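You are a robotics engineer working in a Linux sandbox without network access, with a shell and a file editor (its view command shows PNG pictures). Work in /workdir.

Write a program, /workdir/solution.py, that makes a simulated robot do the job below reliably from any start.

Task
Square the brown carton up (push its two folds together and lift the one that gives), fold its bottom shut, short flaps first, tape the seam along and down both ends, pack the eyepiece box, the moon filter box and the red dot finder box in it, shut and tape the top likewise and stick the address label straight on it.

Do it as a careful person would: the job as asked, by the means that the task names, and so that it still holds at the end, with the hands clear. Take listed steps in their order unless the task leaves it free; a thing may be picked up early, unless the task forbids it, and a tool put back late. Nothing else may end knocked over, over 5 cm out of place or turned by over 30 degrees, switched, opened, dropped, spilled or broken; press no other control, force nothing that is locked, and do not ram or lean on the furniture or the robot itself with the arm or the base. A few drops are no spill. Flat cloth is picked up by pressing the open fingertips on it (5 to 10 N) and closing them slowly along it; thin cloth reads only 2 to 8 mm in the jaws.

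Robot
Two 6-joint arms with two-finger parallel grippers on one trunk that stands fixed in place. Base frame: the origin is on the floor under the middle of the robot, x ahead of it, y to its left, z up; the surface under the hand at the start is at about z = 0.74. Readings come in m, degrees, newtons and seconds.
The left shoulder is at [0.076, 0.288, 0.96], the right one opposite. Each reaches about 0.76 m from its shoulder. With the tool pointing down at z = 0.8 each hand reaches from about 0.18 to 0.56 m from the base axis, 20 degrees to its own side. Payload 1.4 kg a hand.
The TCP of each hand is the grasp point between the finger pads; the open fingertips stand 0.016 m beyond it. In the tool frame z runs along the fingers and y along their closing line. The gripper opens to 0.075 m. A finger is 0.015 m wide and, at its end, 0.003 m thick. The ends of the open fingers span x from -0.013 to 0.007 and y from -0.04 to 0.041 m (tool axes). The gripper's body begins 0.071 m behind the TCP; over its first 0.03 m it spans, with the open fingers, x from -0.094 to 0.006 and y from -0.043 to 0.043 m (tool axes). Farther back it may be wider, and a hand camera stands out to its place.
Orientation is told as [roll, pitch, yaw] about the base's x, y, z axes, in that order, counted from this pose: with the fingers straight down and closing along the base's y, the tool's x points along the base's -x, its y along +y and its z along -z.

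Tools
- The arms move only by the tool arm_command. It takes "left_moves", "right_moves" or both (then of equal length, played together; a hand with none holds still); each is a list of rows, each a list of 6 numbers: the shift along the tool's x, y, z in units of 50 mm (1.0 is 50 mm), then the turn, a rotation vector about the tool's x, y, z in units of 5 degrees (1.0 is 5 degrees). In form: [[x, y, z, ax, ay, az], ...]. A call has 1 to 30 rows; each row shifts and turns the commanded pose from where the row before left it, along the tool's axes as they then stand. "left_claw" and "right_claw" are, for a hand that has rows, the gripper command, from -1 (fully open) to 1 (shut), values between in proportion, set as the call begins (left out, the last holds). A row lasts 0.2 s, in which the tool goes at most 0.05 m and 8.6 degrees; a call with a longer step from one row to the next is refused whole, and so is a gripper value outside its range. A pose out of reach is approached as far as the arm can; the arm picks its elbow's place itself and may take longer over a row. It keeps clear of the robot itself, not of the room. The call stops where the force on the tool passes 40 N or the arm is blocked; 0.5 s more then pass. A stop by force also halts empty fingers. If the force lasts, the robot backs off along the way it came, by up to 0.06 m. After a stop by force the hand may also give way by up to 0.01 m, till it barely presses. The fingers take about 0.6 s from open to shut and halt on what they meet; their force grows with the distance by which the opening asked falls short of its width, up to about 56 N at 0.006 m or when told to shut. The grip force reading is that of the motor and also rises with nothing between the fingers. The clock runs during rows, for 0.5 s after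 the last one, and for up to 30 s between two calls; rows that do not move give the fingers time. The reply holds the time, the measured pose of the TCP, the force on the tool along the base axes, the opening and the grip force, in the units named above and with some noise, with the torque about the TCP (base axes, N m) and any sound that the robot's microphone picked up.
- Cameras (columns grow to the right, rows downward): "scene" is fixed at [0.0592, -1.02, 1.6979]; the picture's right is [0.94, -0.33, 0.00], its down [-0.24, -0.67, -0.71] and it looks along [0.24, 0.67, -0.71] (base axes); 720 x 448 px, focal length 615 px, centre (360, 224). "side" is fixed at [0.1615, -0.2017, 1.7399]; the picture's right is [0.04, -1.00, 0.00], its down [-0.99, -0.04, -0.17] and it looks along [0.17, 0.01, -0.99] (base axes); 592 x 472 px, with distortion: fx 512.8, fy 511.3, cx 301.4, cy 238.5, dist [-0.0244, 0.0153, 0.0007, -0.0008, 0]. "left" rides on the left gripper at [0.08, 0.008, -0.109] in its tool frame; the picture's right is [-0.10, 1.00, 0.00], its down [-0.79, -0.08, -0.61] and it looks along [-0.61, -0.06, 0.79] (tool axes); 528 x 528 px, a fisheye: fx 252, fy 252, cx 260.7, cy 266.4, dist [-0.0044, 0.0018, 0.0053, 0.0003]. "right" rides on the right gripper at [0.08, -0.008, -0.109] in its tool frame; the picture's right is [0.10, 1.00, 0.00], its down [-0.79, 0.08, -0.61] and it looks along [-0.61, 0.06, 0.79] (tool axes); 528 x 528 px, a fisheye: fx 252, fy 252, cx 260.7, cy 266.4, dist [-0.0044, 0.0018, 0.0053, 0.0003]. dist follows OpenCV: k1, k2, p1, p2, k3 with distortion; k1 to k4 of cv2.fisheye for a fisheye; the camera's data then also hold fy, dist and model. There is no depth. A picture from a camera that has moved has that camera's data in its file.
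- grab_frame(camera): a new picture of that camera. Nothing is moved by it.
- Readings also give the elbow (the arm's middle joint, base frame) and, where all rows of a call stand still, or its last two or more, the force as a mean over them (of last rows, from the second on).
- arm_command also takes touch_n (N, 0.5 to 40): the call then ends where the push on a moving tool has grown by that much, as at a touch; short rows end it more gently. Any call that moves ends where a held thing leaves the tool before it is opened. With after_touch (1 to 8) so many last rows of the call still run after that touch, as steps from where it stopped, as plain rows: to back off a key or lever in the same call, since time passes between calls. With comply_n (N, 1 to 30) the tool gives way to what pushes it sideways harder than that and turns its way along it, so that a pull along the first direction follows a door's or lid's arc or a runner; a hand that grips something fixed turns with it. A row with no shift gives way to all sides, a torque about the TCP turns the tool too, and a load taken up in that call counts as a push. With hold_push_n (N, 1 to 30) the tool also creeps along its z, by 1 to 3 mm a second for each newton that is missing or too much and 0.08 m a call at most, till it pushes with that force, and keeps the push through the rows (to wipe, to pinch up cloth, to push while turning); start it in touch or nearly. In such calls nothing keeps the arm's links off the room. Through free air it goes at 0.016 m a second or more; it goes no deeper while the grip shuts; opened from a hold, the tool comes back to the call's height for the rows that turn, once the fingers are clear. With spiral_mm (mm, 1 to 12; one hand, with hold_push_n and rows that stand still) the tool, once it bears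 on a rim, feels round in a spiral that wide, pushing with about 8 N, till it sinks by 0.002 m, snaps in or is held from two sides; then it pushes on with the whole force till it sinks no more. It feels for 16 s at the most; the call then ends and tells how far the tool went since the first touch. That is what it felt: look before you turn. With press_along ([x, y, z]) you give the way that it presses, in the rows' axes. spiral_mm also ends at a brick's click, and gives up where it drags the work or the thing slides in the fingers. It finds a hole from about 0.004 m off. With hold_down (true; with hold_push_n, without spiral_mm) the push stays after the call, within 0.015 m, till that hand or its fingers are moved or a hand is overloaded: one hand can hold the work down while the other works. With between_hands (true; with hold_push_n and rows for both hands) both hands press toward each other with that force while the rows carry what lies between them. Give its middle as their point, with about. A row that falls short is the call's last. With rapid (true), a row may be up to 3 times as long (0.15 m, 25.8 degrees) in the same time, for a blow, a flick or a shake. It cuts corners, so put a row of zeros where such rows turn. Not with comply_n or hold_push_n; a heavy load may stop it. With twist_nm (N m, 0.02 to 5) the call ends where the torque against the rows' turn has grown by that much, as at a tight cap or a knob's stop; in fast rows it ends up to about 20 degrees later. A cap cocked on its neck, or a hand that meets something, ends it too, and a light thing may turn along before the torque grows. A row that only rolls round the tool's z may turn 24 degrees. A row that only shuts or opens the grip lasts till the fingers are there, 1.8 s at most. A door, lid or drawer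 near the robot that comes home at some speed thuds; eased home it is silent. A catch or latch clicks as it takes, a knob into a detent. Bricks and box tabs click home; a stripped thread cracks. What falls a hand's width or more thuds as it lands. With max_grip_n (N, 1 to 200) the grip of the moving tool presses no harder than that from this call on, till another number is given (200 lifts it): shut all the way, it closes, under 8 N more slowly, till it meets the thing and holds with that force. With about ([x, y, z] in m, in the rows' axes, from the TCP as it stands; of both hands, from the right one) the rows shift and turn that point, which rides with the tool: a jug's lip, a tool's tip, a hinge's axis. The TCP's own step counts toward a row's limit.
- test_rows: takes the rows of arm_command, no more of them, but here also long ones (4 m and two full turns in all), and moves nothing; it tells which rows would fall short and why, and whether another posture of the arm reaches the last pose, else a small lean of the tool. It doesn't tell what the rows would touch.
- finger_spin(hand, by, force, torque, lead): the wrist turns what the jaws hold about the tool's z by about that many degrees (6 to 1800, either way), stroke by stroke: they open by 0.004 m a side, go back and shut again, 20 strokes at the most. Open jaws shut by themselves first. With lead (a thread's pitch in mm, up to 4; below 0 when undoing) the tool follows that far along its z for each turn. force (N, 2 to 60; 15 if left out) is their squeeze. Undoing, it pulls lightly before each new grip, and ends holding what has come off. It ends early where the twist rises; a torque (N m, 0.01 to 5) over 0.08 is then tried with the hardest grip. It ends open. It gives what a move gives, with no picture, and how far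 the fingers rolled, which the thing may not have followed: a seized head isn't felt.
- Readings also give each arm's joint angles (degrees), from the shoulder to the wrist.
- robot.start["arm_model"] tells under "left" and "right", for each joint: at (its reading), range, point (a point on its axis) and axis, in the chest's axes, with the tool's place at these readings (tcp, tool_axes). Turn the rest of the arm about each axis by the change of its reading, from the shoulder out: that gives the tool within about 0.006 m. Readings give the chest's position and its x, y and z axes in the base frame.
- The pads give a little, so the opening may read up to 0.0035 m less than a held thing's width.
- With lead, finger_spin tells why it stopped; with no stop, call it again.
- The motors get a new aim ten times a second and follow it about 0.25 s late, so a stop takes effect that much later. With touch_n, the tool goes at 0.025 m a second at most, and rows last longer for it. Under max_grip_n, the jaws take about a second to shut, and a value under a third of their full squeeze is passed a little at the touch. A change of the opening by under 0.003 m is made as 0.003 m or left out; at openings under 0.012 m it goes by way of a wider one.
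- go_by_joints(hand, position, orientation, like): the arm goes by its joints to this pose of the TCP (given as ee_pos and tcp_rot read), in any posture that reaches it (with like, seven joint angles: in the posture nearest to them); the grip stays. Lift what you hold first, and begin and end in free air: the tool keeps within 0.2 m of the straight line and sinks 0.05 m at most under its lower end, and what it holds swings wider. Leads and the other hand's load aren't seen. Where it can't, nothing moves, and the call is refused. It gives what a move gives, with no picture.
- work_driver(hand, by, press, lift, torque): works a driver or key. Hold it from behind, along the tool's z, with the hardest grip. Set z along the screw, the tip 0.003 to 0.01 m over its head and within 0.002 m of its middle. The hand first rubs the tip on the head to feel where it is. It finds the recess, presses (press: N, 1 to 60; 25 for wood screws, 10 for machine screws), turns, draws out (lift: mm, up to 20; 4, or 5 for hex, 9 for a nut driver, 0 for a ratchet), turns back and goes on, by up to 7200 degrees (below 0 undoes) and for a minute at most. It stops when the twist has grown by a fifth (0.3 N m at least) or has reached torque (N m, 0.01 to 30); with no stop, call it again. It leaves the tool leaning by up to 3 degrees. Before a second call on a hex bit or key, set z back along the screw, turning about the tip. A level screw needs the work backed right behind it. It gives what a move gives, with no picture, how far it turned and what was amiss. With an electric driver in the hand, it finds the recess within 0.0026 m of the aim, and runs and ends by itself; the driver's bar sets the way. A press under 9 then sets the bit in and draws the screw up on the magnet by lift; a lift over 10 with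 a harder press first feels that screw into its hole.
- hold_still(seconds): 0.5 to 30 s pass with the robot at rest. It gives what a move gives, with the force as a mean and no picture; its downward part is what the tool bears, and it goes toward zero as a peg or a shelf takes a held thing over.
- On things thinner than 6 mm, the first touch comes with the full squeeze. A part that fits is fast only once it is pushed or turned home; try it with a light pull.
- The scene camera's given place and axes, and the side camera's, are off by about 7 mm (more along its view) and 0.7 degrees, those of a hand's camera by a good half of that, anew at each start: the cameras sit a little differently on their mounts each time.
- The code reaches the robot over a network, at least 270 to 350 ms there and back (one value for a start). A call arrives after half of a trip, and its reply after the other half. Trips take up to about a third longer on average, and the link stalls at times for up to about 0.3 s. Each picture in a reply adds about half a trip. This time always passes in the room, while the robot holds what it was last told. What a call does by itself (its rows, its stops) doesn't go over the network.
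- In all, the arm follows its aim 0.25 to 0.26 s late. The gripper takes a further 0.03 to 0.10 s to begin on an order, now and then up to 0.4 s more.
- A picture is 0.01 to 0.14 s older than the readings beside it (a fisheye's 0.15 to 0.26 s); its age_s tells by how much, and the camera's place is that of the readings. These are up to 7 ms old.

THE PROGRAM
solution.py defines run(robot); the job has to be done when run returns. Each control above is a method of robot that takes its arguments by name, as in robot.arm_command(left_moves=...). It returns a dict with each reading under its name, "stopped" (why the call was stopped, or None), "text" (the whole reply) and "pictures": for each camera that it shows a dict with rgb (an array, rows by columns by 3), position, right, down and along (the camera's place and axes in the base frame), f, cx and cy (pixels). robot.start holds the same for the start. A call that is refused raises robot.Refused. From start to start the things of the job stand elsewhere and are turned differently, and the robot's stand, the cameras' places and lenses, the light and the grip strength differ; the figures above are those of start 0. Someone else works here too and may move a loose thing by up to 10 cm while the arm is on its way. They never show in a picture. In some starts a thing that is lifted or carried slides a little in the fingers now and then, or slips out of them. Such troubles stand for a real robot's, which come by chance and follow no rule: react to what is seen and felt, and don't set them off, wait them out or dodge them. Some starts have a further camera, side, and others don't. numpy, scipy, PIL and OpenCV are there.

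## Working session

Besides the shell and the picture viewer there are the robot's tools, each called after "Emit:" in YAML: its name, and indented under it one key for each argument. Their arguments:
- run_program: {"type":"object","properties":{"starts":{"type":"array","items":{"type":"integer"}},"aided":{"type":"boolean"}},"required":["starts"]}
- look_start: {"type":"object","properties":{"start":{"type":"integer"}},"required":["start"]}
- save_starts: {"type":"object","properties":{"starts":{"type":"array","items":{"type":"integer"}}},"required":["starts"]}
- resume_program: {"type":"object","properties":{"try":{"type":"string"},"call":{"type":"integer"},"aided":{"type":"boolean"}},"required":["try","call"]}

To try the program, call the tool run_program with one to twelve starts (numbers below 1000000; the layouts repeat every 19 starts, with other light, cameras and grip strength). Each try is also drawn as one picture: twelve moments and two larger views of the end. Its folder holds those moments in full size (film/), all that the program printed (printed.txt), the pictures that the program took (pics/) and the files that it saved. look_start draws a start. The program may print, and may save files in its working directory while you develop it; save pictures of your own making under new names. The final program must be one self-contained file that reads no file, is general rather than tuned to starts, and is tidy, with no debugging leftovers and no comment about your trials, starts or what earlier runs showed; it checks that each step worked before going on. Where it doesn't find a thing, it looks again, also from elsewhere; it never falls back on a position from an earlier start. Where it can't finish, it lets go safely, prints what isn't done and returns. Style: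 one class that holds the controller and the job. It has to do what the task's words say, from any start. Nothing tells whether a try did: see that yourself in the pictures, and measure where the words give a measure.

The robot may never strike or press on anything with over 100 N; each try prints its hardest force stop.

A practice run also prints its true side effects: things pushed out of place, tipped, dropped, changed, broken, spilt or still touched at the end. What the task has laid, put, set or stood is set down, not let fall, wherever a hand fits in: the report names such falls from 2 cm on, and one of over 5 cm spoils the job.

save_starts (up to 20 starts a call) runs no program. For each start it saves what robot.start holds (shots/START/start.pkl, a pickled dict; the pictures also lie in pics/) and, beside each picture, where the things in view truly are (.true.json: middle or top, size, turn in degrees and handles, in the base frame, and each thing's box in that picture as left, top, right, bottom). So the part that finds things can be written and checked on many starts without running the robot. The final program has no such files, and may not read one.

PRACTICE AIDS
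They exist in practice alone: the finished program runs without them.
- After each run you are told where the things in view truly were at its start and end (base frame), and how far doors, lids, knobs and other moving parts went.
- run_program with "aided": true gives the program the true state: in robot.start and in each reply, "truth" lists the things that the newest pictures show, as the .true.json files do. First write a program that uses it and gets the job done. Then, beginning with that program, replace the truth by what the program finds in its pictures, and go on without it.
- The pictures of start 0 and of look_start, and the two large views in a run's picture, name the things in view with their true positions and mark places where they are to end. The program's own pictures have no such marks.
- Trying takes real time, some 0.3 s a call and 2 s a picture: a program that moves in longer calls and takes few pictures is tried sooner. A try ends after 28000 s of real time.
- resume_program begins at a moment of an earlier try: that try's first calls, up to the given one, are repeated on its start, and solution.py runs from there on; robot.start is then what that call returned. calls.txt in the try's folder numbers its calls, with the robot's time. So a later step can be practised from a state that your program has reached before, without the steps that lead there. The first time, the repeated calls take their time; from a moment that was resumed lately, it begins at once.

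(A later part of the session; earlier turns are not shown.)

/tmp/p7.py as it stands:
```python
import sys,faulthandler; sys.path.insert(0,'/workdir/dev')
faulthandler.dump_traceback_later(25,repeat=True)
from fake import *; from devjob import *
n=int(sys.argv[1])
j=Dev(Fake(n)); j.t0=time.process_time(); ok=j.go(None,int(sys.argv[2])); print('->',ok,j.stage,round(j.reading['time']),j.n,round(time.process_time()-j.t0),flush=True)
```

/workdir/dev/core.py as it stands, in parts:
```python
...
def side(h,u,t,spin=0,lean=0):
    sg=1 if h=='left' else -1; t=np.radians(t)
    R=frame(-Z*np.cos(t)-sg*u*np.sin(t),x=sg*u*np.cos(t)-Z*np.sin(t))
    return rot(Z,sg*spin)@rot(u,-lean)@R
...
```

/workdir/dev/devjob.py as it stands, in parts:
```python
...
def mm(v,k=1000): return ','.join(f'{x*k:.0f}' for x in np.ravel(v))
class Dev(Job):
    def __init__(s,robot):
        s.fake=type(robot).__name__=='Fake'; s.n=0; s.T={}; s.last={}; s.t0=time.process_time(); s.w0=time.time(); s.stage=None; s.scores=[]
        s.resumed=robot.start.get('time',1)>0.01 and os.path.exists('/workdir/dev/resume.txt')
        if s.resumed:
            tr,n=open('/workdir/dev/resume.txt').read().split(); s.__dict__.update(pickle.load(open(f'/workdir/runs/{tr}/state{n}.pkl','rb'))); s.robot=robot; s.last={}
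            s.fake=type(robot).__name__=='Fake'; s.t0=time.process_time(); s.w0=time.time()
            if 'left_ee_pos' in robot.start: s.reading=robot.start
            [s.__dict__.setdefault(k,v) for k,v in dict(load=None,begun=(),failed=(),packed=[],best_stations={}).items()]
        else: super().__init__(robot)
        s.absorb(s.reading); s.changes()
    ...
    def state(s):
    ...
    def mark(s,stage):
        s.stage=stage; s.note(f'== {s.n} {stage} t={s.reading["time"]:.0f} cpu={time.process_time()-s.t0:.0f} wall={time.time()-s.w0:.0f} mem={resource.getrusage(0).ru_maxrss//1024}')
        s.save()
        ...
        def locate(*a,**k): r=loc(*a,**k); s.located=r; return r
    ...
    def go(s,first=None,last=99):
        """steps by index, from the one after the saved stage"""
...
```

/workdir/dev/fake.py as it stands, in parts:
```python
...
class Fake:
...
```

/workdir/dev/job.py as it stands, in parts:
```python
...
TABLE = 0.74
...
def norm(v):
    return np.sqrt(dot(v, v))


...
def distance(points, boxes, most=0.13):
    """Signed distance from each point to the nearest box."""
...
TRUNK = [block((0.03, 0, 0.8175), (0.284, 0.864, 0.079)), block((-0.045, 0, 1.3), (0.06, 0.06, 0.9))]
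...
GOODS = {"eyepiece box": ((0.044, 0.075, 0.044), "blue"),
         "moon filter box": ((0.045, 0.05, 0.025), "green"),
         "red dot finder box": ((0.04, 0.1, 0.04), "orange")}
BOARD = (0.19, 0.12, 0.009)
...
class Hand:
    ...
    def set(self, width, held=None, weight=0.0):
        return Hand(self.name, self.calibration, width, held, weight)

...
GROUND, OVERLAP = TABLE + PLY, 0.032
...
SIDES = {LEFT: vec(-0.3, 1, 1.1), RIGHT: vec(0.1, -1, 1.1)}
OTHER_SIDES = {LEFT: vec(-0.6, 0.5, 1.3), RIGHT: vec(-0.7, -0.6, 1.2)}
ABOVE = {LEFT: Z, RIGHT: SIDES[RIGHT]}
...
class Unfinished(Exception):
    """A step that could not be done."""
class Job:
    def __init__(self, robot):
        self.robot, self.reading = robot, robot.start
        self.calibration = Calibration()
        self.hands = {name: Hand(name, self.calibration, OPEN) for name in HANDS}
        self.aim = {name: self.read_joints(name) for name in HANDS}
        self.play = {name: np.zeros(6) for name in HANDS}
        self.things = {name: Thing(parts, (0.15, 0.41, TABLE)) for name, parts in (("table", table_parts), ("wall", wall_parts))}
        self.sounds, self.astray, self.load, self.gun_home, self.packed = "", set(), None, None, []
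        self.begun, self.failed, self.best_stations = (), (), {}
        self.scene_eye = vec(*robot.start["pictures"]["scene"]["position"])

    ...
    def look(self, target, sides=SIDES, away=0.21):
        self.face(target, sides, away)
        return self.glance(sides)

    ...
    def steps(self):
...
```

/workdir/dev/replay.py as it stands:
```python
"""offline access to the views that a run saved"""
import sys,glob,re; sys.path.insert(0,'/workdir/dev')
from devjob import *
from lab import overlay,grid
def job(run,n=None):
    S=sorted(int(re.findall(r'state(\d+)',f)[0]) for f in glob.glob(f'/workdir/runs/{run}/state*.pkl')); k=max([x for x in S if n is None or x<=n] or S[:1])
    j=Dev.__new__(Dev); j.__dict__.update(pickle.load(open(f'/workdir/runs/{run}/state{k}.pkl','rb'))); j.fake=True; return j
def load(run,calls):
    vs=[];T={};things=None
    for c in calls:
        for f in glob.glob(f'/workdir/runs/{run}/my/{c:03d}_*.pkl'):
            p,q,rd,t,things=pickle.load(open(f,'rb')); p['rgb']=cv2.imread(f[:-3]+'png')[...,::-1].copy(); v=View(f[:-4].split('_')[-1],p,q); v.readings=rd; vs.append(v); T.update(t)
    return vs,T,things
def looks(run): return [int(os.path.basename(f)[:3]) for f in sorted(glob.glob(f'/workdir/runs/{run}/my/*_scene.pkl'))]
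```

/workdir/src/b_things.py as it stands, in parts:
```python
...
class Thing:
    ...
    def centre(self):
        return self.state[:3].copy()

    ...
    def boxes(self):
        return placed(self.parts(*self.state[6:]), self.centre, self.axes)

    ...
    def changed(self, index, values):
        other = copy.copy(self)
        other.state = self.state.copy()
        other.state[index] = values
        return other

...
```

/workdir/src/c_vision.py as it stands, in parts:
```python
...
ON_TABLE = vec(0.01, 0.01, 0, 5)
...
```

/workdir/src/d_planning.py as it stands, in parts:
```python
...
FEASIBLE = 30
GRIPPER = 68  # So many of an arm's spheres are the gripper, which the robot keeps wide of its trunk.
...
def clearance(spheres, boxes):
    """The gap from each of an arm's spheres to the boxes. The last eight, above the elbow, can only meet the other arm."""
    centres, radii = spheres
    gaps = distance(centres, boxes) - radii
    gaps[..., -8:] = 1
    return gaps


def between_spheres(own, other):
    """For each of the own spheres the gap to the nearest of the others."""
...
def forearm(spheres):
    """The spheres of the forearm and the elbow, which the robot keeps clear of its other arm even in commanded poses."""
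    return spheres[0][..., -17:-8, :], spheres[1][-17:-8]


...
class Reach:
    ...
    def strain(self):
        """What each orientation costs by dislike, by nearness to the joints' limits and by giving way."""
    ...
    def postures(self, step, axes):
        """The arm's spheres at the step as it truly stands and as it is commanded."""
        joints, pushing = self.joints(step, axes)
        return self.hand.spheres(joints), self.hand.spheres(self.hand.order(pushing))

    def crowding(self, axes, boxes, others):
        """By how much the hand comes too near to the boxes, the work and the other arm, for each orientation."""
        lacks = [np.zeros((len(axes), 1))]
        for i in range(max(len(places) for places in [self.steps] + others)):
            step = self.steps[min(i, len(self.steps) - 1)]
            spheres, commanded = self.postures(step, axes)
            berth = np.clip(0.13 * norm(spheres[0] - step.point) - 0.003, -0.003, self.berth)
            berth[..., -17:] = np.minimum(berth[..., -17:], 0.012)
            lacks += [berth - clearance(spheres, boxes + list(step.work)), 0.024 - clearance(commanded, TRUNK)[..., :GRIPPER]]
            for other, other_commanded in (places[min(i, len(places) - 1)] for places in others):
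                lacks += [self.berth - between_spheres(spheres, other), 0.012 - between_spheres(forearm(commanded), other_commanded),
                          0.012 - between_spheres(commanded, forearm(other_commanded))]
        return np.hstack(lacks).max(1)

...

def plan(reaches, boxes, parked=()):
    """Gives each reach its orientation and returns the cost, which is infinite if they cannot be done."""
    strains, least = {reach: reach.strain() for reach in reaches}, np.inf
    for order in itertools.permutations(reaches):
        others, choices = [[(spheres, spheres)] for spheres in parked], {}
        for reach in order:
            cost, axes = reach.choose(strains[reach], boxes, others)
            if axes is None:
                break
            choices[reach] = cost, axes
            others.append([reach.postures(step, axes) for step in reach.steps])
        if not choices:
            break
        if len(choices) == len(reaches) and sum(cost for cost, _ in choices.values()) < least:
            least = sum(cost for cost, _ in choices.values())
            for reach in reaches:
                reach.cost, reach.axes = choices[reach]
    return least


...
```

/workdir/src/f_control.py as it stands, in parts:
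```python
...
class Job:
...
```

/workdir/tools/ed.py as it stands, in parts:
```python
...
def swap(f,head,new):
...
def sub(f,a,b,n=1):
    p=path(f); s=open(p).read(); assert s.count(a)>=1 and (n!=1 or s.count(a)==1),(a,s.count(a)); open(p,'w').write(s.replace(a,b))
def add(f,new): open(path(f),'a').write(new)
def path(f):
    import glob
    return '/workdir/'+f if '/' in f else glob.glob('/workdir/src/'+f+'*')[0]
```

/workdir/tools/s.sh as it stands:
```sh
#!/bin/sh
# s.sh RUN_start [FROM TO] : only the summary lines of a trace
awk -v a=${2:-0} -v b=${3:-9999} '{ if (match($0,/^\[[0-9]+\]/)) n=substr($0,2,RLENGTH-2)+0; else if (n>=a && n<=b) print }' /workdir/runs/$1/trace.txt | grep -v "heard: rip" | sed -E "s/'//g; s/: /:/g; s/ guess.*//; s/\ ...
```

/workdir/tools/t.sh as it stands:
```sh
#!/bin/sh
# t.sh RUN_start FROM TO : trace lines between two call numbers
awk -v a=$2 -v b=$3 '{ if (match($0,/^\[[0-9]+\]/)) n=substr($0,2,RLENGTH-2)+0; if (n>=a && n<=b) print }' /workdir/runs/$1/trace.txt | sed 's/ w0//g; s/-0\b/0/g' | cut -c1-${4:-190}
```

```bash
cd /workdir; tools/s.sh 077_start134 296 560 170 | grep -v "^ let go" | cut -c1-150; sed -n 1,12p src/b_things.py; grep -n "def resting" -A12 src/*.py
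```

```text
 track 300 sc54 at 424,-189,866 y127 err -3,-0,0 y0.2 W89/89 fl 89,90,76,90 {lB:90, fB:90, bB:90, rB:90}
 taped 79,78,75,76,66,54,51,48,54,52
== 300 5 t=632 
 swing to 490,-180,818 y-70
 300 swing l0.8/t54a112c-171 r1.6/t54a-101c72
 track 320 sc62,19 at 498,-177,818 y-71 err -2,0,-0 y0.1 W91/89 fl 0,0,0,0 {lB:90, fB:90, bB:90, rB:90}
== 320 6 t=686 
 320 stand_ l3.6/t49a-0c-0 r0.6/t36a-153c49
 track 335 sc59,22 at 446,-141,793 y154 err -1,-0,1 y-0.8 W91/89 fl 0,1,1,0 {lB:90, fB:90, bB:90, rB:90}
== 335 7 t=720 
 find 338 eyep sc75 at 481,19,771 y-58 err -6,-4,0 y0.8
 stowed 338 eye sc75 seen true 32,-165 z31 y-34 t0
 track 343 sc65 at 445,-139,793 y155 err -2,1,1 y0.3 W91/89 fl 2,1,-0,0 {lB:90, fB:90, bB:90, rB:90}
 find 346 eyep sc77 at 481,20,771 y-58 err -6,-3,0 y0.9
 346 park r0.5/t36a-153c81
 347 take l28.3/t0a-180c90
 stayed True 352 eyep sc58 at 481,20,771 y-58 err -6,-3,0 y0.9 aim -0,-1 y-0
 356 put linf/t0a-149c90
 find 366 eyep sc80 at 379,249,762 y-27 err -3,0,0 y1.5
 366 park r0.1/t27a-170c77
 367 take l4.3/t17a-90c90
 stayed True 372 eyep sc78 at 379,249,762 y-27 err -3,0,0 y1.5 aim 0,-1 y-1
 378 lower_ l7.2/t17a-91c90
 stayed True 383 cart sc49 at 445,-139,793 y155 aim 0,-6 y-0
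 stowed 386 eye sc49 seen true -2,17 z145 y-3 t15
 387 put linf/t17a-91c90
 track 398 sc57 at 445,-138,793 y156 err -1,4,1 y-0.0 W91/89 fl 3,1,-1,0 {lB:90, fB:90, bB:90, rB:90}
 find 401 eyep sc76 at 382,249,762 y-28 err -3,0,0 y0.8
 401 park r0.5/t36a-153c81
 402 take l10.7/t17a-90c90
 stayed True 407 eyep sc78 at 382,249,762 y-28 err -3,0,0 y0.8 aim 1,-1 y-1
 412 lower_ l13.8/t17a-89c90
 stayed True 417 cart sc54 at 445,-138,793 y156 aim -2,-6 y0
 stowed 420 eye sc54 seen true -5,19 z146 y0 t15
 421 put linf/t17a-89c90
 track 432 sc58 at 445,-139,793 y156 err -1,3,1 y-0.0 W91/89 fl 3,1,-1,0 {lB:90, fB:90, bB:90, rB:90}
 find 435 eyep sc78 at 383,250,762 y-27 err -4,-1,0 y0.9
 435 park r0.5/t36a-153c81
 436 take l16.7/t17a-90c90
 stayed True 441 eyep sc79 at 383,250,762 y-27 err -4,-1,0 y0.9 aim 1,-0 y-1
 445 lower_ l19.9/t17a-89c90
 stayed True 451 cart sc53 at 445,-139,793 y156 aim -2,-5 y0
 track 459 sc61 at 444,-144,793 y156 err -2,-3,1 y-0.2 W91/89 fl -0,0,1,1 {lB:90, fB:90, bB:90, rB:90}
 stowed 459 eye sc73 seen 1,21 true 3,16 z26 y-2 t0
== 459 8 t=931 
 find 462 moon sc30 at 445,83,762 y-59 err -6,0,0 y0.4
 462 park r0.1/t27a-170c77
 463 take l12.1/t17a-90c90
 stayed True 468 moon sc49 at 445,83,762 y-59 err -6,0,0 y0.4 aim -0,-2 y-1
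 472 lower_ l6.3/t17a91c-90
 stayed True 478 cart sc56 at 444,-144,793 y156 aim -0,2 y-0
 track 488 sc65 at 444,-143,793 y157 err -4,-5,1 y1.5 W91/89 fl -2,1,3,0 {lB:90, fB:90, bB:90, rB:90}
 stowed 488 moo sc23 seen 1,21 true -53,46 z20 y0 t0
 track 493 sc68 at 445,-140,793 y157 err -3,-2,1 y0.7 W91/89 fl -2,1,3,0 {lB:90, fB:90, bB:90, rB:90}
 find 504 moon sc24 at 472,-200,783 y-25 err -5,2,23 y-0.6
 stowed 504 moo sc24 seen -48,44 true -53,46 z20 y0 t0
== 504 9 t=995 
 find 507 red sc73 at 411,141,769 y-58 err -4,-2,0 y0.6
 507 park r0.7/t36a-168c80
 508 take l6.8/t17a-90c90
 stayed True 513 red sc72 at 411,141,769 y-58 err -4,-2,0 y0.6 aim -1,-1 y-0
 517 lower_ l5.4/t17a91c-90
 stayed True 523 cart sc59 at 445,-140,793 y157 aim -1,0 y-0
 stowed 526 red sc59 seen -48,44 true 1,12 z118 y0 t13
 527 put linf/t17a91c-90
 track 538 sc68 at 444,-140,793 y157 err -3,-2,1 y0.6 W91/89 fl -3,1,3,0 {lB:90, fB:90, bB:90, rB:90}
 find 541 red sc75 at 412,142,769 y-58 err -4,-1,0 y1.1
 541 park r0.5/t36a-153c81
 542 take l6.8/t17a-90c90
 stayed True 546 red sc65 at 412,142,769 y-58 err -4,-1,0 y1.1 aim 0,-0 y-0
 551 lower_ l10.6/t17a90c-90
 stayed True 557 cart sc59 at 444,-140,793 y157 aim -1,-1 y-0

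# ---------------------------------------------------------------- the things

LENGTH, WIDTH, HEIGHT, FLAP, PLY = 0.21, 0.15, 0.101, 0.075, 0.0035
HINGE, LID = (0.051, 0.047), 0.0527
GOODS = {"eyepiece box": ((0.044, 0.075, 0.044), "blue"),
         "moon filter box": ((0.045, 0.05, 0.025), "green"),
         "red dot finder box": ((0.04, 0.1, 0.04), "orange")}
BOARD = (0.19, 0.12, 0.009)
LABEL = (0.076, 0.114, 0.0006)
BUTT, REEL, ROLLER = vec(-0.14, -0.017, 0), vec(0.036, 0.01, 0), vec(0.1415, -0.05, 0)

src/b_things.py:140:def resting(thing):
src/b_things.py-141-    """The thing as it is and, if it is a flat box, also tipped onto its side."""
src/b_things.py-142-    if thing.parts is not solid or thing.state[6] == thing.state[8]:
src/b_things.py-143-        return [thing]
src/b_things.py-144-    width, _, height = thing.state[6:]
src/b_things.py-145-    return [thing, thing.changed([2, 6, 8], (thing.centre[2] + (width - height) / 2, height, width))]
```

```bash
cd /workdir; tools/t.sh 077_start134 378 387 200; tools/t.sh 077_start134 523 527 200; tools/t.sh 077_start127 300 304 220;  tools/s.sh 077_start125 300 350 150; tools/s.sh 077_start134 0 300 120 | grep -E "swing|stand|track" | tail -12
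```

```text
[378] 795 take |l 389,270,849 e-9,0,-9 F0,1,-2 w44 |r 330,-399,1032 e-2,2,-3 F-1,-1,0 held 2,5,2 eyepi=379,250,816,150,1
  378 lower_ l7.2/t17a-91c90
[379] 801 travel |l 409,-155,995 e-2,5,-5 F-3,3,-3 w44 |r 330,-399,1033 e-2,3,-2 F0,0,0 held -11,0,1 eyepi=439,-131,965,-27,23
[380] 802 close_ |l 409,-155,996 e-2,5,-4 F-2,2,-2 w44 |r 330,-399,1033 e-2,3,-2 F0,0,-1 held -11,0,1 
[381] 803 close_ |l 413,-158,1001 e-3,4,-4 F-3,3,-3 w44 |r 330,-399,1033 e-2,3,-2 F1,-1,0 held -11,-1,0 eyepi=443,-134,972,-27,23
  stayed True 383 cart sc49 at 445,-139,793 y155 aim 0,-6 y0
[384] 807 close_ |l 414,-181,900 e-1,7,-4 F-2,1,-2 w44 |r 330,-399,1033 e-2,3,-2 F-1,0,0 held -12,-2,-1 eyepi=441,-155,869,-27,14
[385] 808 close_ |l 409,-178,886 e-1,7,-21 F2,-2,-1 w44 |r 330,-399,1033 e-2,3,-2 F0,-1,0 held -13,-1,0 eyepi=436,-150,854,-27,13
[386] 809 close_ |l 413,-184,915 e1,3,4 F-3,4,-2 w44 |r 330,-399,1033 e-2,3,-2 F-1,-1,-1 held -12,-3,-1 eyepi=441,-158,885,-27,15
  stowed 386 eye sc49 seen  true -2,17 z145 y-3 t15
  let go at 386
[387] 811 let_go |l 412,-184,915 e0,4,4 F-3,3,-2 w44 |r 321,-399,1086 e-1,2,-1 F0,1,-1 held -12,-2,-1 
  387 put linf/t17a-91c90
[524] 1027 close_ |l 414,-183,891 e-6,6,-4 F-2,2,-1 w40 |r 330,-398,1035 e1,3,1 F-1,0,-1 held -7,-6,1 red d=442,-148,865,156,13
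[525] 1028 close_ |l 419,-187,901 e-5,2,-3 F-3,4,-2 w40 |r 330,-398,1035 e1,3,1 F0,0,0 held -5,-5,0 red d=446,-153,875,156,14
[526] 1030 close_ |l 416,-183,885 e-7,4,-20 F4,-4,-2 w40 |r 330,-398,1035 e1,3,1 F0,-1,0 held -6,-4,2 red d=442,-149,858,156,13
  stowed 526 red sc59 seen -48,44 true 1,12 z118 y0 t13
  let go at 526
[527] 1031 let_go |l 416,-183,885 e-7,4,-20 F2,-2,-1 w40 |r 316,-399,1091 e-1,0,0 F0,2,-1 held -5,-4,2 
  527 put linf/t17a91c-90
[300] 631 take |l 386,222,792 e2,-1,5 F-1,1,1 w57 |r 328,-402,1027 e-2,-1,-3 F-1,0,0 
[301] 632 close_ |l 385,223,780 e2,-1,4 F0,0,0 w57 |r 329,-402,1027 e-2,-1,-3 F-1,1,0 
[302] 634 grip |l 386,223,779 e2,0,4 F0,0,2 w44 |r 329,-402,1027 e-2,-1,-3 F-1,0,0 held 1,0,1 
[303] 636 take |l 387,223,838 e-3,2,-8 F0,0,-2 w44 |r 329,-402,1027 e-2,-1,-2 F-1,0,0 held 0,-1,1 moon =394,212,819,-148,1
  303 lower_ l1.0/t13a-89c90
[304] 639 travel |l 452,108,942 e26,224,-49 F0,0,0 |r 329,-402,1027 e-2,-1,-2 F0,-1,0 held 26,-56,155 moon =430,119,765,137,90
     > stopped in row 6 (left hand): the held thing left the tool; the commanded pose is now the measured one
  stowed 304 moo sc70 seen 7,-29 true 148,-160 z25 y12 t90
  let go at 304
 find 304 moon sc68 at 428,199,762 y-25 err 2,-4,0 y-0.8
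 304 park r0.1/t18a180c61
 305 take l1.6/t13a-90c90
 stayed True 310 moon sc69 at 428,199,762 y-25 err 2,-4,0 y-0.8 aim 1,2 y-0
 314 lower_ l0.4/t13a91c-90
 stayed True 319 cart sc63 at 446,-36,793 y155 aim 0,1 y0
 track 329 sc65 at 447,-36,793 y154 err 2,2,1 y-0.7 W93/88 fl 2,1,-1,-0 {fB:90, lB:90, bB:90, rB:90}
 stowed 329 moo sc7 seen 7,28 true -50,41 z20 y2 t0
 let go at 329
 track 334 sc63 at 446,-37,793 y155 err 2,1,1 y-0.3 W92/88 fl 1,-1,-2,-0 {fB:90, lB:90, bB:90, rB:90}
 find 345 moon sc5 at 470,-92,779 y-25 err -3,4,19 y-2.4
 stowed 345 moo sc5 seen -45,40 true -50,41 z20 y2 t0
== 345 9 t=721 
 find 348 red sc77 at 364,230,769 y-24 err 2,-2,0 y-0.2
 348 park r0.9/t27a-170c63
 349 take l0.8/t17a-90c90
 track 84 sc53 at 395,-364,812 y-104 err -6,-7,1 y0.3 W65/62 fl 0,0,0,0 {}
 track 94 sc52 at 405,-328,818 y-102 err -5,1,-0 y0.6 W88/88 fl 0,0,0,0 {}
 94 stand_ l3.2/t42a-0c-0 r0.1/t27a-170c-103
 track 111 sc64,22 at 430,-199,866 y125 err -2,-1,0 y-0.3 W89/89 fl 0,-0,1,1 {}
 track 127 sc58 at 430,-199,866 y124 err -2,-2,0 y-0.1 W88/87 fl 1,55,-1,2 {lB:55}
 track 148 sc58 at 428,-189,866 y126 err -2,-1,0 y0.4 W88/87 fl -1,55,-2,50 {lB:55, rB:51}
 track 166 sc58 at 426,-187,866 y126 err -2,-1,0 y0.4 W88/88 fl -1,88,-1,87 {lB:88, rB:89}
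 track 188 sc61 at 418,-193,866 y126 err -3,-2,0 y0.6 W90/89 fl 46,87,1,89 {lB:88, bB:47, rB:89}
 track 206 sc59 at 425,-192,866 y128 err -2,-0,0 y-0.1 W90/89 fl 48,86,45,87 {lB:88, fB:46, bB:47, rB:89}
 track 300 sc54 at 424,-189,866 y127 err -3,-0,0 y0.2 W89/89 fl 89,90,76,90 {lB:90, fB:90, bB:90, rB:90}
 swing to 490,-180,818 y-70
 300 swing l0.8/t54a112c-171 r1.6/t54a-101c72
```

```bash
cd /workdir; cat > /tmp/mem.py <<'E'
import sys,tracemalloc; sys.path.insert(0,'/workdir/dev')
from fake import *; from devjob import *
import cProfile,pstats
j=Dev(Fake(2)); j.t0=time.process_time()
pr=cProfile.Profile(); pr.enable()
ok=j.go(None,10)
pr.disable()
pstats.Stats(pr).sort_stats('cumtime').print_stats(32)
E
timeout 560 python /tmp/mem.py 2>&1 | cut -c1-150 | sed 's#/workdir/dev/##' | tail -62; sed -n 1,60p dev/devjob.py | cut -c1-220
```

```text
== 0 0 t=0 cpu=0 wall=0 mem=98
== 29 1 t=55 cpu=12 wall=12 mem=215
  29 stand_ l4.3/t42a-0c-0 r0.4/t18a150c-91
== 47 2 t=85 cpu=49 wall=50 mem=215
== 99 3 t=165 cpu=54 wall=54 mem=254
== 129 4 t=205 cpu=57 wall=57 mem=316
== 211 5 t=348 cpu=59 wall=60 mem=388
  swing to 490,-140,818 y-80
== 232 6 t=378 cpu=81 wall=82 mem=388
== 248 7 t=403 cpu=97 wall=98 mem=388
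== 274 8 t=443 cpu=97 wall=98 mem=388
== 302 9 t=484 cpu=98 wall=99 mem=388
== 326 10 t=519 cpu=98 wall=99 mem=388
         46719066 function calls (46706941 primitive calls) in 99.070 seconds

   Ordered by: cumulative time
   List reduced from 597 to 32 due to restriction <32>

   ncalls  tottime  percall  cumtime  percall filename:lineno(function)
        1    0.000    0.000   99.208   99.208 devjob.py:157(go)
       11    0.001    0.000   99.144    9.013 job.py:2319(do)
     4998    0.055    0.000   89.473    0.018 job.py:883(plan)
   412/44    0.054    0.000   89.169    2.027 job.py:1631(rated)
       30    0.000    0.000   71.519    2.384 job.py:1641(cheapest)
     5838    0.224    0.000   64.207    0.011 job.py:873(choose)
     4493    1.098    0.000   63.734    0.014 job.py:859(crowding)
        2    0.003    0.001   53.106   26.553 job.py:1807(stand_up)
       18    0.003    0.000   39.412    2.190 job.py:1767(shutting_cost)
        1    0.000    0.000   36.303   36.303 job.py:1672(station)
    39251    0.078    0.000   30.377    0.001 job.py:854(postures)
        2    0.006    0.003   28.421   14.210 job.py:1987(packing_place)
       32    0.004    0.000   26.582    0.831 job.py:1996(rate)
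    56603   19.855    0.000   25.493    0.000 job.py:76(distance)
    51815    0.267    0.000   24.334    0.000 job.py:759(clearance)
   208644    9.212    0.000   23.419    0.000 job.py:111(forward)
        1    0.001    0.001   22.306   22.306 job.py:1829(lay_down)
50310/39229    0.030    0.000   20.506    0.001 {built-in method builtins.min}
    79519    0.181    0.000   19.558    0.000 job.py:796(spheres)
    79519    7.569    0.000   19.377    0.000 job.py:186(arm_spheres)
    58869    0.993    0.000   17.771    0.000 job.py:835(joints)
     5330    0.466    0.000   16.771    0.003 job.py:841(strain)
    38277   10.689    0.000   16.634    0.000 job.py:767(between_spheres)
       95    0.010    0.000   15.446    0.163 job.py:1968(stowing_costs)
     3842    0.006    0.000   14.178    0.004 job.py:1973(<lambda>)
       99    0.008    0.000   12.715    0.128 job.py:1774(<genexpr>)
        1    0.000    0.000   12.083   12.083 job.py:1737(square)
        1    0.000    0.000   11.171   11.171 job.py:1723(make_room)
       63    0.006    0.000   10.866    0.172 job.py:1658(squaring_cost)
  2590474    9.791    0.000    9.791    0.000 {method 'reduce' of 'numpy.ufunc' objects}
      110    0.003    0.000    7.771    0.071 job.py:1406(plan)
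4370/4270    0.007    0.000    7.367    0.002 {built-in method builtins.sum}


"""Development wrapper: logging, saved views, checkpoints."""
import sys, os, pickle, time, json, resource
sys.path.insert(0,'/workdir/dev')
from job import *
np.set_printoptions(precision=3,suppress=True,linewidth=200)
def mm(v,k=1000): return ','.join(f'{x*k:.0f}' for x in np.ravel(v))
class Dev(Job):
    def __init__(s,robot):
        s.fake=type(robot).__name__=='Fake'; s.n=0; s.T={}; s.last={}; s.t0=time.process_time(); s.w0=time.time(); s.stage=None; s.scores=[]
        s.resumed=robot.start.get('time',1)>0.01 and os.path.exists('/workdir/dev/resume.txt')
        if s.resumed:
            tr,n=open('/workdir/dev/resume.txt').read().split(); s.__dict__.update(pickle.load(open(f'/workdir/runs/{tr}/state{n}.pkl','rb'))); s.robot=robot; s.last={}
            s.fake=type(robot).__name__=='Fake'; s.t0=time.process_time(); s.w0=time.time()
            if 'left_ee_pos' in robot.start: s.reading=robot.start
            [s.__dict__.setdefault(k,v) for k,v in dict(load=None,begun=(),failed=(),packed=[],best_stations={}).items()]
        else: super().__init__(robot)
        s.absorb(s.reading); s.changes()
    def absorb(s,r):
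        s.seen=[]
        for t in r.get('truth') or []: k=t['name'].replace('brown carton ',''); s.T[k]=t; s.seen.append(k)
    def call(s,control,**k):
        r=super().call(control,**k); s.n+=1; s.absorb(r)
        if not s.fake:
            with open('log.pkl','ab') as f: pickle.dump((s.n,control,dict(s.aim),{k:v for k,v in r.items() if k!='pictures'}),f)
            if control=='arm_command':
                s.note(s.state(),False)
                for l in r['text'].split('\n'):
                    if not l.startswith(('time','left_','right_','chest','left joints allow','right joints allow','stops so far')): s.note('     > '+l[:200],'rip' not in l)
        return r
    def note(s,txt,show=True):
        if show and (s.fake or txt.startswith(('UNFIN','CRASH','  label'))): print(txt)
        if not s.fake:
            with open('trace.txt','a') as f: f.write(txt+'\n')
    def caller(s):
        f=sys._getframe(1); o=[]
        while f: o.append(f.f_code.co_name); f=f.f_back
        return [n for n in o if n not in('caller','state','call','move','follow','carry_on','<genexpr>','withdraw','begin','approach','<dictcomp>')][0][:6]
    def state(s):
        o=f'[{s.n}] {s.reading["time"]:.0f} {s.caller()}'
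        for h in HANDS:
            a=s.arm(h); e=forward(h,s.read_joints(h)).tcp-forward(h,s.aim[h]).tcp
            o+=f' |{h[0]} {mm(a.tcp)} e{mm(e)} F{mm(s.reading[h+"_force"],1)} w{s.reading[h+"_grip_width"]*1000:.0f}'
        for h in HANDS:
            H=s.hands[h].held; nm=H and (H.parts is gun_parts and 'red tape gun' or H.colour is None and 'address label' or [k for k,v in GOODS.items() if v[1]==H.colour][:1] and [k for k,v in GOODS.items() if v[1]==H.co
            if nm and nm in s.seen:
                a=s.arm(h); t=s.T[nm]; o+=' held '+mm((vec(*t['centre'])-a.tcp)@a.axes-H.centre)
                if 'handles' in t: o+=' hd '+mm((vec(*t['handles'][0])-a.tcp)@a.axes-H.centre-H.axes@vec(-.093,-.018,0))
        return o+' '+s.changes()
    def changes(s):
        o=[]
        for k in s.seen:
            t=s.T[k]
            if k in('inside','back wall') or 'centre' not in t: continue
            v=(round(t['now']),) if 'now' in t else (*[round(x*1000) for x in t['centre']],round(t.get('yaw',0)),t.get('tilt',0))
            n='W' if k.endswith('wall') else (k[0]+k.split()[1][0].upper() if 'now' in t else {'brown carton':'C','red tape gun':'G'}.get(k,k[:5]))
            key=n if n=='W' else k
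            if key not in s.last: s.last[key]=v
            if max(abs(a-b) for a,b in zip(v,s.last[key]))>1: o.append(n+'='+','.join(map(str,v))); s.last[key]=v
        return ' '.join(o)
    def view(s,camera):
```

```bash
cd /workdir; for r in 125 134 140; do grep "^==" runs/077_start$r/trace.txt | sed -E 's/== ([0-9]+) ([0-9]+) t=[0-9]+ cpu=([0-9]+) wall=([0-9]+) mem=([0-9]+)/\2:c\3,w\4,m\5/' | tr '\n' ' '; echo; done; free -m; sed -n 60,175p dev/devjob.py | cut -c1-200 | grep -n -E "pickle|def " | head -50; grep -n "lru_cache" -A8 src/*.py | cut -c1-170; sed -n 70,92p src/a_geometry.py
```

```text
0:c15,w54,m435 1:c71,w214,m529 2:c106,w308,m529 3:c114,w419,m608 4:c118,w483,m622 5:c126,w682,m726 6:c152,w750,m726 7:c170,w817,m726 8:c171,w852,m726 9:c176,w907,m726 10:c177,w938,m726 11:c230,w1132,m726 12:c234,w1184,m726 13:c239,w1324,m726 14:c243,w1359,m726 15:c244,w1424,m726 16:c245,w1430,m726 17:c245,w1432,m726 
0:c15,w55,m437 1:c54,w271,m556 2:c131,w418,m556 3:c140,w524,m556 4:c144,w585,m572 5:c155,w780,m725 6:c178,w859,m725 7:c181,w886,m725 8:c199,w1063,m725 9:c204,w1118,m725 10:c207,w1196,m725 11:c258,w1393,m725 12:c262,w1446,m725 13:c267,w1613,m725 14:c268,w1650,m725 15:c269,w1761,m725 16:c270,w1767,m725 17:c270,w1769,m725 
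0:c15,w51,m436 1:c37,w158,m512 2:c159,w383,m517 3:c171,w531,m613 4:c175,w588,m614 5:c183,w777,m694 6:c214,w872,m694 7:c226,w914,m694 8:c228,w950,m694 9:c229,w986,m694 10:c231,w1020,m694 11:c282,w1214,m694 12:c287,w1260,m694 13:c292,w1403,m694 14:c296,w1438,m694 15:c297,w1517,m694 16:c298,w1522,m694 17:c298,w1525,m694 
               total        used        free      shared  buff/cache   available
Mem:            3984         350        3283          13         603        3634
Swap:              0           0           0
1:    def view(s,camera):
5:            pickle.dump((p,v.joints,v.readings,{k:s.T[k] for k in s.seen},s.things),open(f'my/{s.n:03d}_{camera}.pkl','wb'))
7:    def mark(s,stage):
10:    def save(s):
12:        if s.fake and isinstance(s.stage,int): os.makedirs('/tmp/dry',exist_ok=True); pickle.dump(s,open(f'/tmp/dry/{s.robot.n}_{s.stage}.pkl','wb'))
13:        if not s.fake: pickle.dump({k:({a:b for a,b in v.items() if a!='pictures'} if k=='reading' else v) for k,v in s.__dict__.items() if k not in('robot','located')},open(f'state{s.n}.pkl','wb'))
14:    def truth_carton(s):
18:    def track(s,*g,**k):
29:    def find(s,name,hand):
33:    def aim_at(s,name,reach):
38:    def stow(s,name):
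45:    def cmp(s,what,name,more=''):
48:    def grip(s,hand,*a):
52:    def check_hold(s):
54:    def find_carton(s,*a):
56:    def sight(s,views):
58:        def locate(*a,**k): r=loc(*a,**k); s.located=r; return r
60:    def taped(s):
63:        def spy(*a): L.append(red(*a)); return 1
68:    def shows_label(s,label,sight):
71:    def check_label(s):
77:    def survey(s):
79:            s.things.update(pickle.load(open('/workdir/dev/layouts.pkl','rb'))[s.robot.n%19]); c=s.things['sign'].centre+vec(-.385,.63,0)
88:    def begin(s,*reaches):
92:    def face(s,*a):
95:    def follow(s,steps,*a,**k):
98:    def go(s,first=None,last=99):
108:    def let_go(s):
113:    def swing(s,cartons,pivot,*a):
115:    def bend(s,ways,seconds):
src/a_geometry.py:9:from functools import lru_cache, partial
src/a_geometry.py-10-
src/a_geometry.py-11-import cv2
src/a_geometry.py-12-import numpy as np
src/a_geometry.py-13-from scipy.interpolate import interp1d
src/a_geometry.py-14-from scipy.sparse.csgraph import dijkstra
src/a_geometry.py-15-from scipy.spatial.transform import Rotation, Slerp
src/a_geometry.py-16-
src/a_geometry.py-17-X, Y, Z = np.eye(3)
--
src/a_geometry.py:172:@lru_cache(64)
src/a_geometry.py-173-def hand_spheres(hand, width):
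src/a_geometry.py-174-    """Spheres (x, y, z, radius; tool frame) that fill the fingers, the gripper's body and the camera."""
src/a_geometry.py-175-    spheres = []
src/a_geometry.py-176-    for depth, count in ((0.08, 2), (0.18, 3), (0.3, 3), (0.45, 4), (0.62, 4), (0.8, 5), (1.0, 5)):
src/a_geometry.py-177-        radius = 0.0015 + 0.0115 * depth
src/a_geometry.py-178-        for x, side in itertools.product(np.linspace(0.007 - radius, -0.007 - 0.080 * depth ** 1.25, count), (-1, 1)):
src/a_geometry.py-179-            spheres.append((x, side * (width / 2 + radius), 0.0145 - 0.0725 * depth, min(radius, 0.013 + 0.05 * x)))
src/a_geometry.py-180-    spheres += [(x, y, -0.074, 0.014) for x in np.linspace(-0.008, -0.081, 4) for y in np.linspace(-0.034, 0.034, 4)]
--
src/b_things.py:14:@lru_cache(64)
src/b_things.py-15-def carton_parts(corner, *flaps):
src/b_things.py-16-    """Four walls, four upper flaps and four lower flaps, each four in the order -y, +x, +y, -x."""
src/b_things.py-17-    half_side = WIDTH / 2 * heading(corner)
src/b_things.py-18-    corners = [x * LENGTH / 2 * X + y * half_side for x, y in ((-1, -1), (1, -1), (1, 1), (-1, 1))]
src/b_things.py-19-    parts = [None] * 12
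src/b_things.py-20-    for i in range(4):
src/b_things.py-21-        start, end = corners[i], corners[(i + 1) % 4]
src/b_things.py-22-        middle, along, span = (start + end) / 2, unit(end - start), norm(end - start)
--
src/b_things.py:41:@lru_cache
src/b_things.py-42-def gun_parts():
src/b_things.py-43-    return [block((-0.088, -0.017, 0), (0.128, 0.02, 0.03)), *drum(REEL, 0.052, 0.047, 6),
src/b_things.py-44-            *drum(REEL, 0.035, 0.053, 5), block(ROLLER, (0.022, 0.022, 0.052))]
src/b_things.py-45-
src/b_things.py-46-
src/b_things.py-47-def feeder_parts():
src/b_things.py-48-    return [block((0, 0, 0), LABEL), block((0, 0.029, -0.039), (0.117, 0.107, 0.072))]
src/b_things.py-49-
--
src/b_things.py:134:@lru_cache(64)
src/b_things.py-135-def edge_points(parts, *shape):
src/b_things.py-136-    thing = Thing(parts, (0, 0, 0), shape=shape)
src/b_things.py-137-    return Outline(thing, 0.025).of(thing)[:, 0]
src/b_things.py-138-
src/b_things.py-139-
src/b_things.py-140-def resting(thing):
src/b_things.py-141-    """The thing as it is and, if it is a flat box, also tipped onto its side."""
src/b_things.py-142-    if thing.parts is not solid or thing.state[6] == thing.state[8]:


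def placed(boxes, origin, axes):
    return [Box(origin + axes @ box.centre, box.half, axes @ box.axes) for box in boxes]


def distance(points, boxes, most=0.13):
    """Signed distance from each point to the nearest box."""
    flat = np.ascontiguousarray(points.reshape(-1, 3).T, np.float32)
    low, high, nearest = flat.min(1), flat.max(1), np.full(flat.shape[1], most, np.float32)
    for centre, half, axes in boxes:
        if not (np.maximum(low - centre, centre - high) - np.abs(axes) @ half).max() > most:
            beyond = np.abs(np.float32(axes.T) @ flat - np.float32(centre @ axes)[:, None]) - np.float32(half)[:, None]
            nearest = np.minimum(nearest, np.sqrt((np.maximum(beyond, 0) ** 2).sum(0)) + np.minimum(beyond.max(0), 0))
    return nearest.reshape(points.shape[:-1])


def hidden(points, eye, boxes):
    """Whether a box stands between the eye and each point."""
    result = np.zeros(len(points), bool)
    for centre, half, axes in boxes:
        start, way = (eye - centre) @ axes, (points - eye) @ axes + 1e-12
        inner = np.maximum(half - 0.0002, 0)
```

```bash
cd /workdir; cp -r src /tmp/src_077; cat tools/ed.py; python - <<'E'
import sys; sys.path.insert(0,'tools')
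from ed import *
# faster choice
s=open('src/d_planning.py').read()
a=s.index('    def crowding(self'); b=s.index('def plan(reaches')
s=s[:a]+'''    def crowding(self, index, axes, boxes, others):
        """By how much the hand comes too near to the boxes, the work and the other arm at a step, for each orientation."""
        step = self.steps[min(index, len(self.steps) - 1)]
        spheres, commanded = self.postures(step, axes)
        berth = np.clip(0.13 * norm(spheres[0] - step.point) - 0.003, -0.003, self.berth)
        berth[..., -17:] = np.minimum(berth[..., -17:], 0.012)
        lacks = [berth - clearance(spheres, boxes + list(step.work)), 0.024 - clearance(commanded, TRUNK)[..., :GRIPPER]]
        for other, other_commanded in (places[min(index, len(places) - 1)] for places in others):
            lacks += [self.berth - between_spheres(spheres, other), 0.012 - between_spheres(forearm(commanded), other_commanded),
                      0.012 - between_spheres(commanded, forearm(other_commanded))]
        return np.hstack(lacks).max(1, initial=0)

    def choose(self, strain, boxes, others):
        """The least cost and its orientation. Those that can no longer win are dropped step by step."""
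        order, best = np.argsort(strain), (FEASIBLE, None)
        for chunk in np.split(order, [8, 40, *range(168, len(order), 256)]):
            cost = strain[chunk]
            for index in reversed(range(max(len(places) for places in [self.steps] + others))):
                chunk, cost = chunk[cost < best[0] - 0.05], cost[cost < best[0] - 0.05]
                if not len(chunk):
                    break
                cost = np.maximum(cost, strain[chunk] + (self.crowding(index, self.offered[chunk], boxes, others) / 0.003) ** 2)
            else:
                best = min(best, (cost.min(), self.offered[chunk[cost.argmin()]]), key=lambda pair: pair[0])
        return best


'''+s[b:]
open('src/d_planning.py','w').write(s)
E
python dev/build.py; timeout 300 python -u /tmp/p7.py 2 10 2>/dev/null | grep -E "^==|->" | tr '\n' ' '; sed -n 20,135p src/b_things.py | grep -n -E "class Thing" -A45
```

```text
"""helpers for editing src: swap(file, 'def name', new_text) replaces one def/class block"""
import re
def swap(f,head,new):
    p=path(f); L=open(p).read().split('\n')
    idx=[i for i,l in enumerate(L) if l.strip().startswith(head+'(') or l.strip().startswith(head+':')]; assert len(idx)==1,(head,idx)
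    i=idx[0]; ind=len(L[i])-len(L[i].lstrip()); j=i+1
    while j<len(L) and (not L[j].strip() or len(L[j])-len(L[j].lstrip())>ind): j+=1
    while not L[j-1].strip(): j-=1
    while L[i-1].strip().startswith('@'): i-=1
    if not new.strip():
        while j<len(L) and not L[j].strip(): j+=1
    L[i:j]=new.strip('\n').split('\n') if new.strip() else []
    open(p,'w').write('\n'.join(L))
def sub(f,a,b,n=1):
    p=path(f); s=open(p).read(); assert s.count(a)>=1 and (n!=1 or s.count(a)==1),(a,s.count(a)); open(p,'w').write(s.replace(a,b))
def add(f,new): open(path(f),'a').write(new)
def path(f):
    import glob
    return '/workdir/'+f if '/' in f else glob.glob('/workdir/src/'+f+'*')[0]
== 0 0 t=0 cpu=0 wall=0 mem=98 == 29 1 t=55 cpu=9 wall=9 mem=215 == 47 2 t=85 cpu=23 wall=23 mem=223 == 99 3 t=165 cpu=25 wall=25 mem=254 == 129 4 t=205 cpu=26 wall=26 mem=315 == 211 5 t=348 cpu=28 wall=28 mem=388 == 232 6 t=378 cpu=43 wall=44 mem=388 == 248 7 t=403 cpu=54 wall=54 mem=388 == 274 8 t=443 cpu=54 wall=54 mem=388 == 302 9 t=484 cpu=54 wall=55 mem=388 == 326 10 t=519 cpu=55 wall=55 mem=388 -> True 10 519 326 55 45:class Thing:
46-    """Boxes with a state: x, y, z, yaw, pitch, roll and the numbers that its shape depends on."""
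47-
48-    def __init__(self, parts, position, yaw=0, pitch=0, roll=0, shape=(), colour=None):
49-        self.parts, self.colour = parts, colour
50-        self.state = vec(*position, yaw, pitch, roll, *shape)
51-
52-    @property
53-    def centre(self):
54-        return self.state[:3].copy()
55-
56-    @property
57-    def yaw(self):
58-        return self.state[3]
59-
60-    @property
61-    def axes(self):
62-        return Rotation.from_euler("ZYX", self.state[3:6], degrees=True).as_matrix()
63-
64-    @property
65-    def boxes(self):
66-        return placed(self.parts(*self.state[6:]), self.centre, self.axes)
67-
68-    @property
69-    def face(self):
70-        """Points on the upper face of its first box, which is the one that has its colour."""
71-        centre, half, axes = self.boxes[0]
72-        return centre + (vec(*itertools.product(*[np.linspace(-0.85, 0.85, 6)] * 2, [1])) * half) @ axes.T
73-
74-    @property
75-    def points(self):
76-        """Points along its edges."""
77-        return self.centre + edge_points(self.parts, *self.state[6:]) @ self.axes.T
78-
79-    def changed(self, index, values):
80-        other = copy.copy(self)
81-        other.state = self.state.copy()
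82-        other.state[index] = values
83-        return other
84-
85-    def posed(self, centre, axes):
86-        return self.changed(slice(6), np.r_[centre, Rotation.from_matrix(axes).as_euler("ZYX", degrees=True)])
87-
88-
89-class Outline:
90-    """Points along the edges of a thing, which follow it when its state changes."""
```

```bash
cd /workdir; python - <<'E'
import sys; sys.path.insert(0,'tools')
from ed import *
swap('b','def resting','''
def resting(box, size):
    """How a box of this size may rest: on the table or on the board and, if it is a flat one, also on its side."""
    width, length, height = size
    sizes = [size, ((width + length) / 2, height, (width + length) / 2)][:1 + (height < min(width, length))]
    return [box.changed([2, 6, 7, 8], (TABLE + level + each[2] / 2, *each)) for each in sizes for level in (0, BOARD[2])]
''')
swap('f','def find','''
    def search(self, sight, name, spread):
        """Places for a loose thing anywhere around its last one, each with its score."""
        thing, others = self.things[name], self.boxes(name, "table")
        for guess in resting(thing, GOODS[name][0]) if name in GOODS else [thing]:
            found, score = sight.locate([guess], (0.13, 0.13, 90), spread, others, 5)
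            if name not in GOODS:
                yield found, score
            elif (distance(found.centre * (X + Y) + TABLE * Z, self.things["board"].boxes) < 0.002) == (guess.centre[2] - guess.state[8] / 2 > GROUND):
                yield found, score - 0.05 * (guess.state[8] > GOODS[name][0][2])

    def find(self, name, hand):
        """Finds a loose thing anew: near where it was, or else anywhere around."""
        for sides, least in (({hand: SIDES[hand]}, 0.42), (OTHER_SIDES, 0.33), (ABOVE, 0.3)):
            thing, spread = self.things[name], ON_TABLE + (0, 0, 0.004 * (name in GOODS and len(sides) > 1), 0)
            sight = self.look(thing.centre, sides, 0.17)
            fits = [sight.locate([thing], (0.028, 0.028, 25), spread, self.boxes(name, "table"))]
            if fits[0][1] < 0.6:
                fits += self.search(sight, name, spread)
            found, score = max(fits, key=lambda pair: pair[1])
            if score > least:
                self.things[name] = found
                if len(sides) > 1 or norm(found.centre - thing.centre) < 0.03:
                    return
        raise Unfinished(f"the {name} was lost from sight")
''')
sub('f','''            self.fallen.add(name)
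''','')
sub('f','''self.begun, self.failed, self.best_stations, self.fallen = (), (), {}, set()''','''self.begun, self.failed, self.best_stations = (), (), {}''')
sub('dev/devjob.py',''' mem={resource.getrusage(0).ru_maxrss//1024}''',''' mem={resource.getrusage(0).ru_maxrss//1024}/{rss()}''')
E
python dev/build.py; grep -n "def locate" -A62 src/c_vision.py | cut -c1-175; ls runs/077_start127/my | grep -E "^3[01].*png" | tr '\n' ' '; ls runs/077_start134/my | grep -E "^4[56].*png" | tr '\n' ' '
```

```text
371:    def locate(self, guesses, spans, spread=ON_TABLE, others=(), count=3):
372-        """The best fit of a thing within (x, y, yaw) of one of the guesses, and its score."""
373-        likely = sorted((pair for guess in guesses for pair in self.search(guess, spans, others, count)), key=lambda pair: -pair[0])
374-        found = []
375-        for _, guess in likely[:count]:
376-            (thing,), (score,) = self.fit([guess], [spread], others)
377-            if thing.colour:
378-                score *= min(1, 0.2 + self.share(thing.face, thing.colour, thing.boxes + list(others)))
379-            found.append((thing, score))
380-        return max(found, key=lambda pair: pair[1])
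381-
309_left.png 310_right.png 311_scene.png 313_left.png 314_scene.png 316_left.png 317_right.png 318_scene.png 450_left.png 451_scene.png 458_left.png 459_scene.png 461_left.png 462_scene.png 467_left.png 468_scene.png 
```

```bash
cd /workdir; sed -i 's/def search(self, sight, name, spread)/def look_around(self, sight, name, spread)/; s/self.search(sight, name, spread)/self.look_around(sight, name, spread)/' src/f_control.py; python dev/build.py; cat > /tmp/f1.py <<'E'
import sys; sys.path.insert(0,'/workdir/dev')
from replay import *
for run,n,calls in (('077_start127',311,[313,314]),('077_start127',311,[316,317,318]),('077_start134',459,[461,462])):
    j=job(run,n); vs,T,things=load(run,calls); j.things=things; name='moon filter box'; s=Job.sight(j,vs); t=things[name]
    print(run,calls,'guess',mm(t.centre),t.state[3:],'true',T.get(name,{}).get('centre'),T.get(name,{}).get('yaw'))
    f,sc=s.locate([t],(0.028,0.028,25),ON_TABLE,j.boxes(name,'table')); print('  local',mm(f.centre),round(f.yaw),round(sc,2))
    for f,sc in j.look_around(s,name,ON_TABLE): print('  wide',mm(f.centre),round(f.yaw),mm(f.state[6:]),round(sc,2))
E
python /tmp/f1.py
```

```text
077_start127 [313, 314] guess 454,91,762 [31.835  0.     0.     0.045  0.05   0.025] true [0.43, 0.119, 0.765] 137.0
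  local 432,104,762 16 0.24
  wide 426,86,752 47 45,50,25 0.27
  wide 429,113,764 -44 48,25,48 0.6
077_start127 [316, 317, 318] guess 454,91,762 [31.835  0.     0.     0.045  0.05   0.025] true [0.43, 0.119, 0.765] 137.0
  local 441,115,762 44 0.25
  wide 434,139,752 -35 45,50,25 0.28
  wide 430,118,764 -45 48,25,48 0.44
077_start134 [461, 462] guess 447,82,762 [-58.324   0.      0.      0.045   0.05    0.025] true [0.451, 0.083, 0.761] 121.0
  local 445,83,762 -59 0.58
  wide 445,83,762 -59 45,50,25 0.58
  wide 435,108,773 -148 48,25,48 0.31
```

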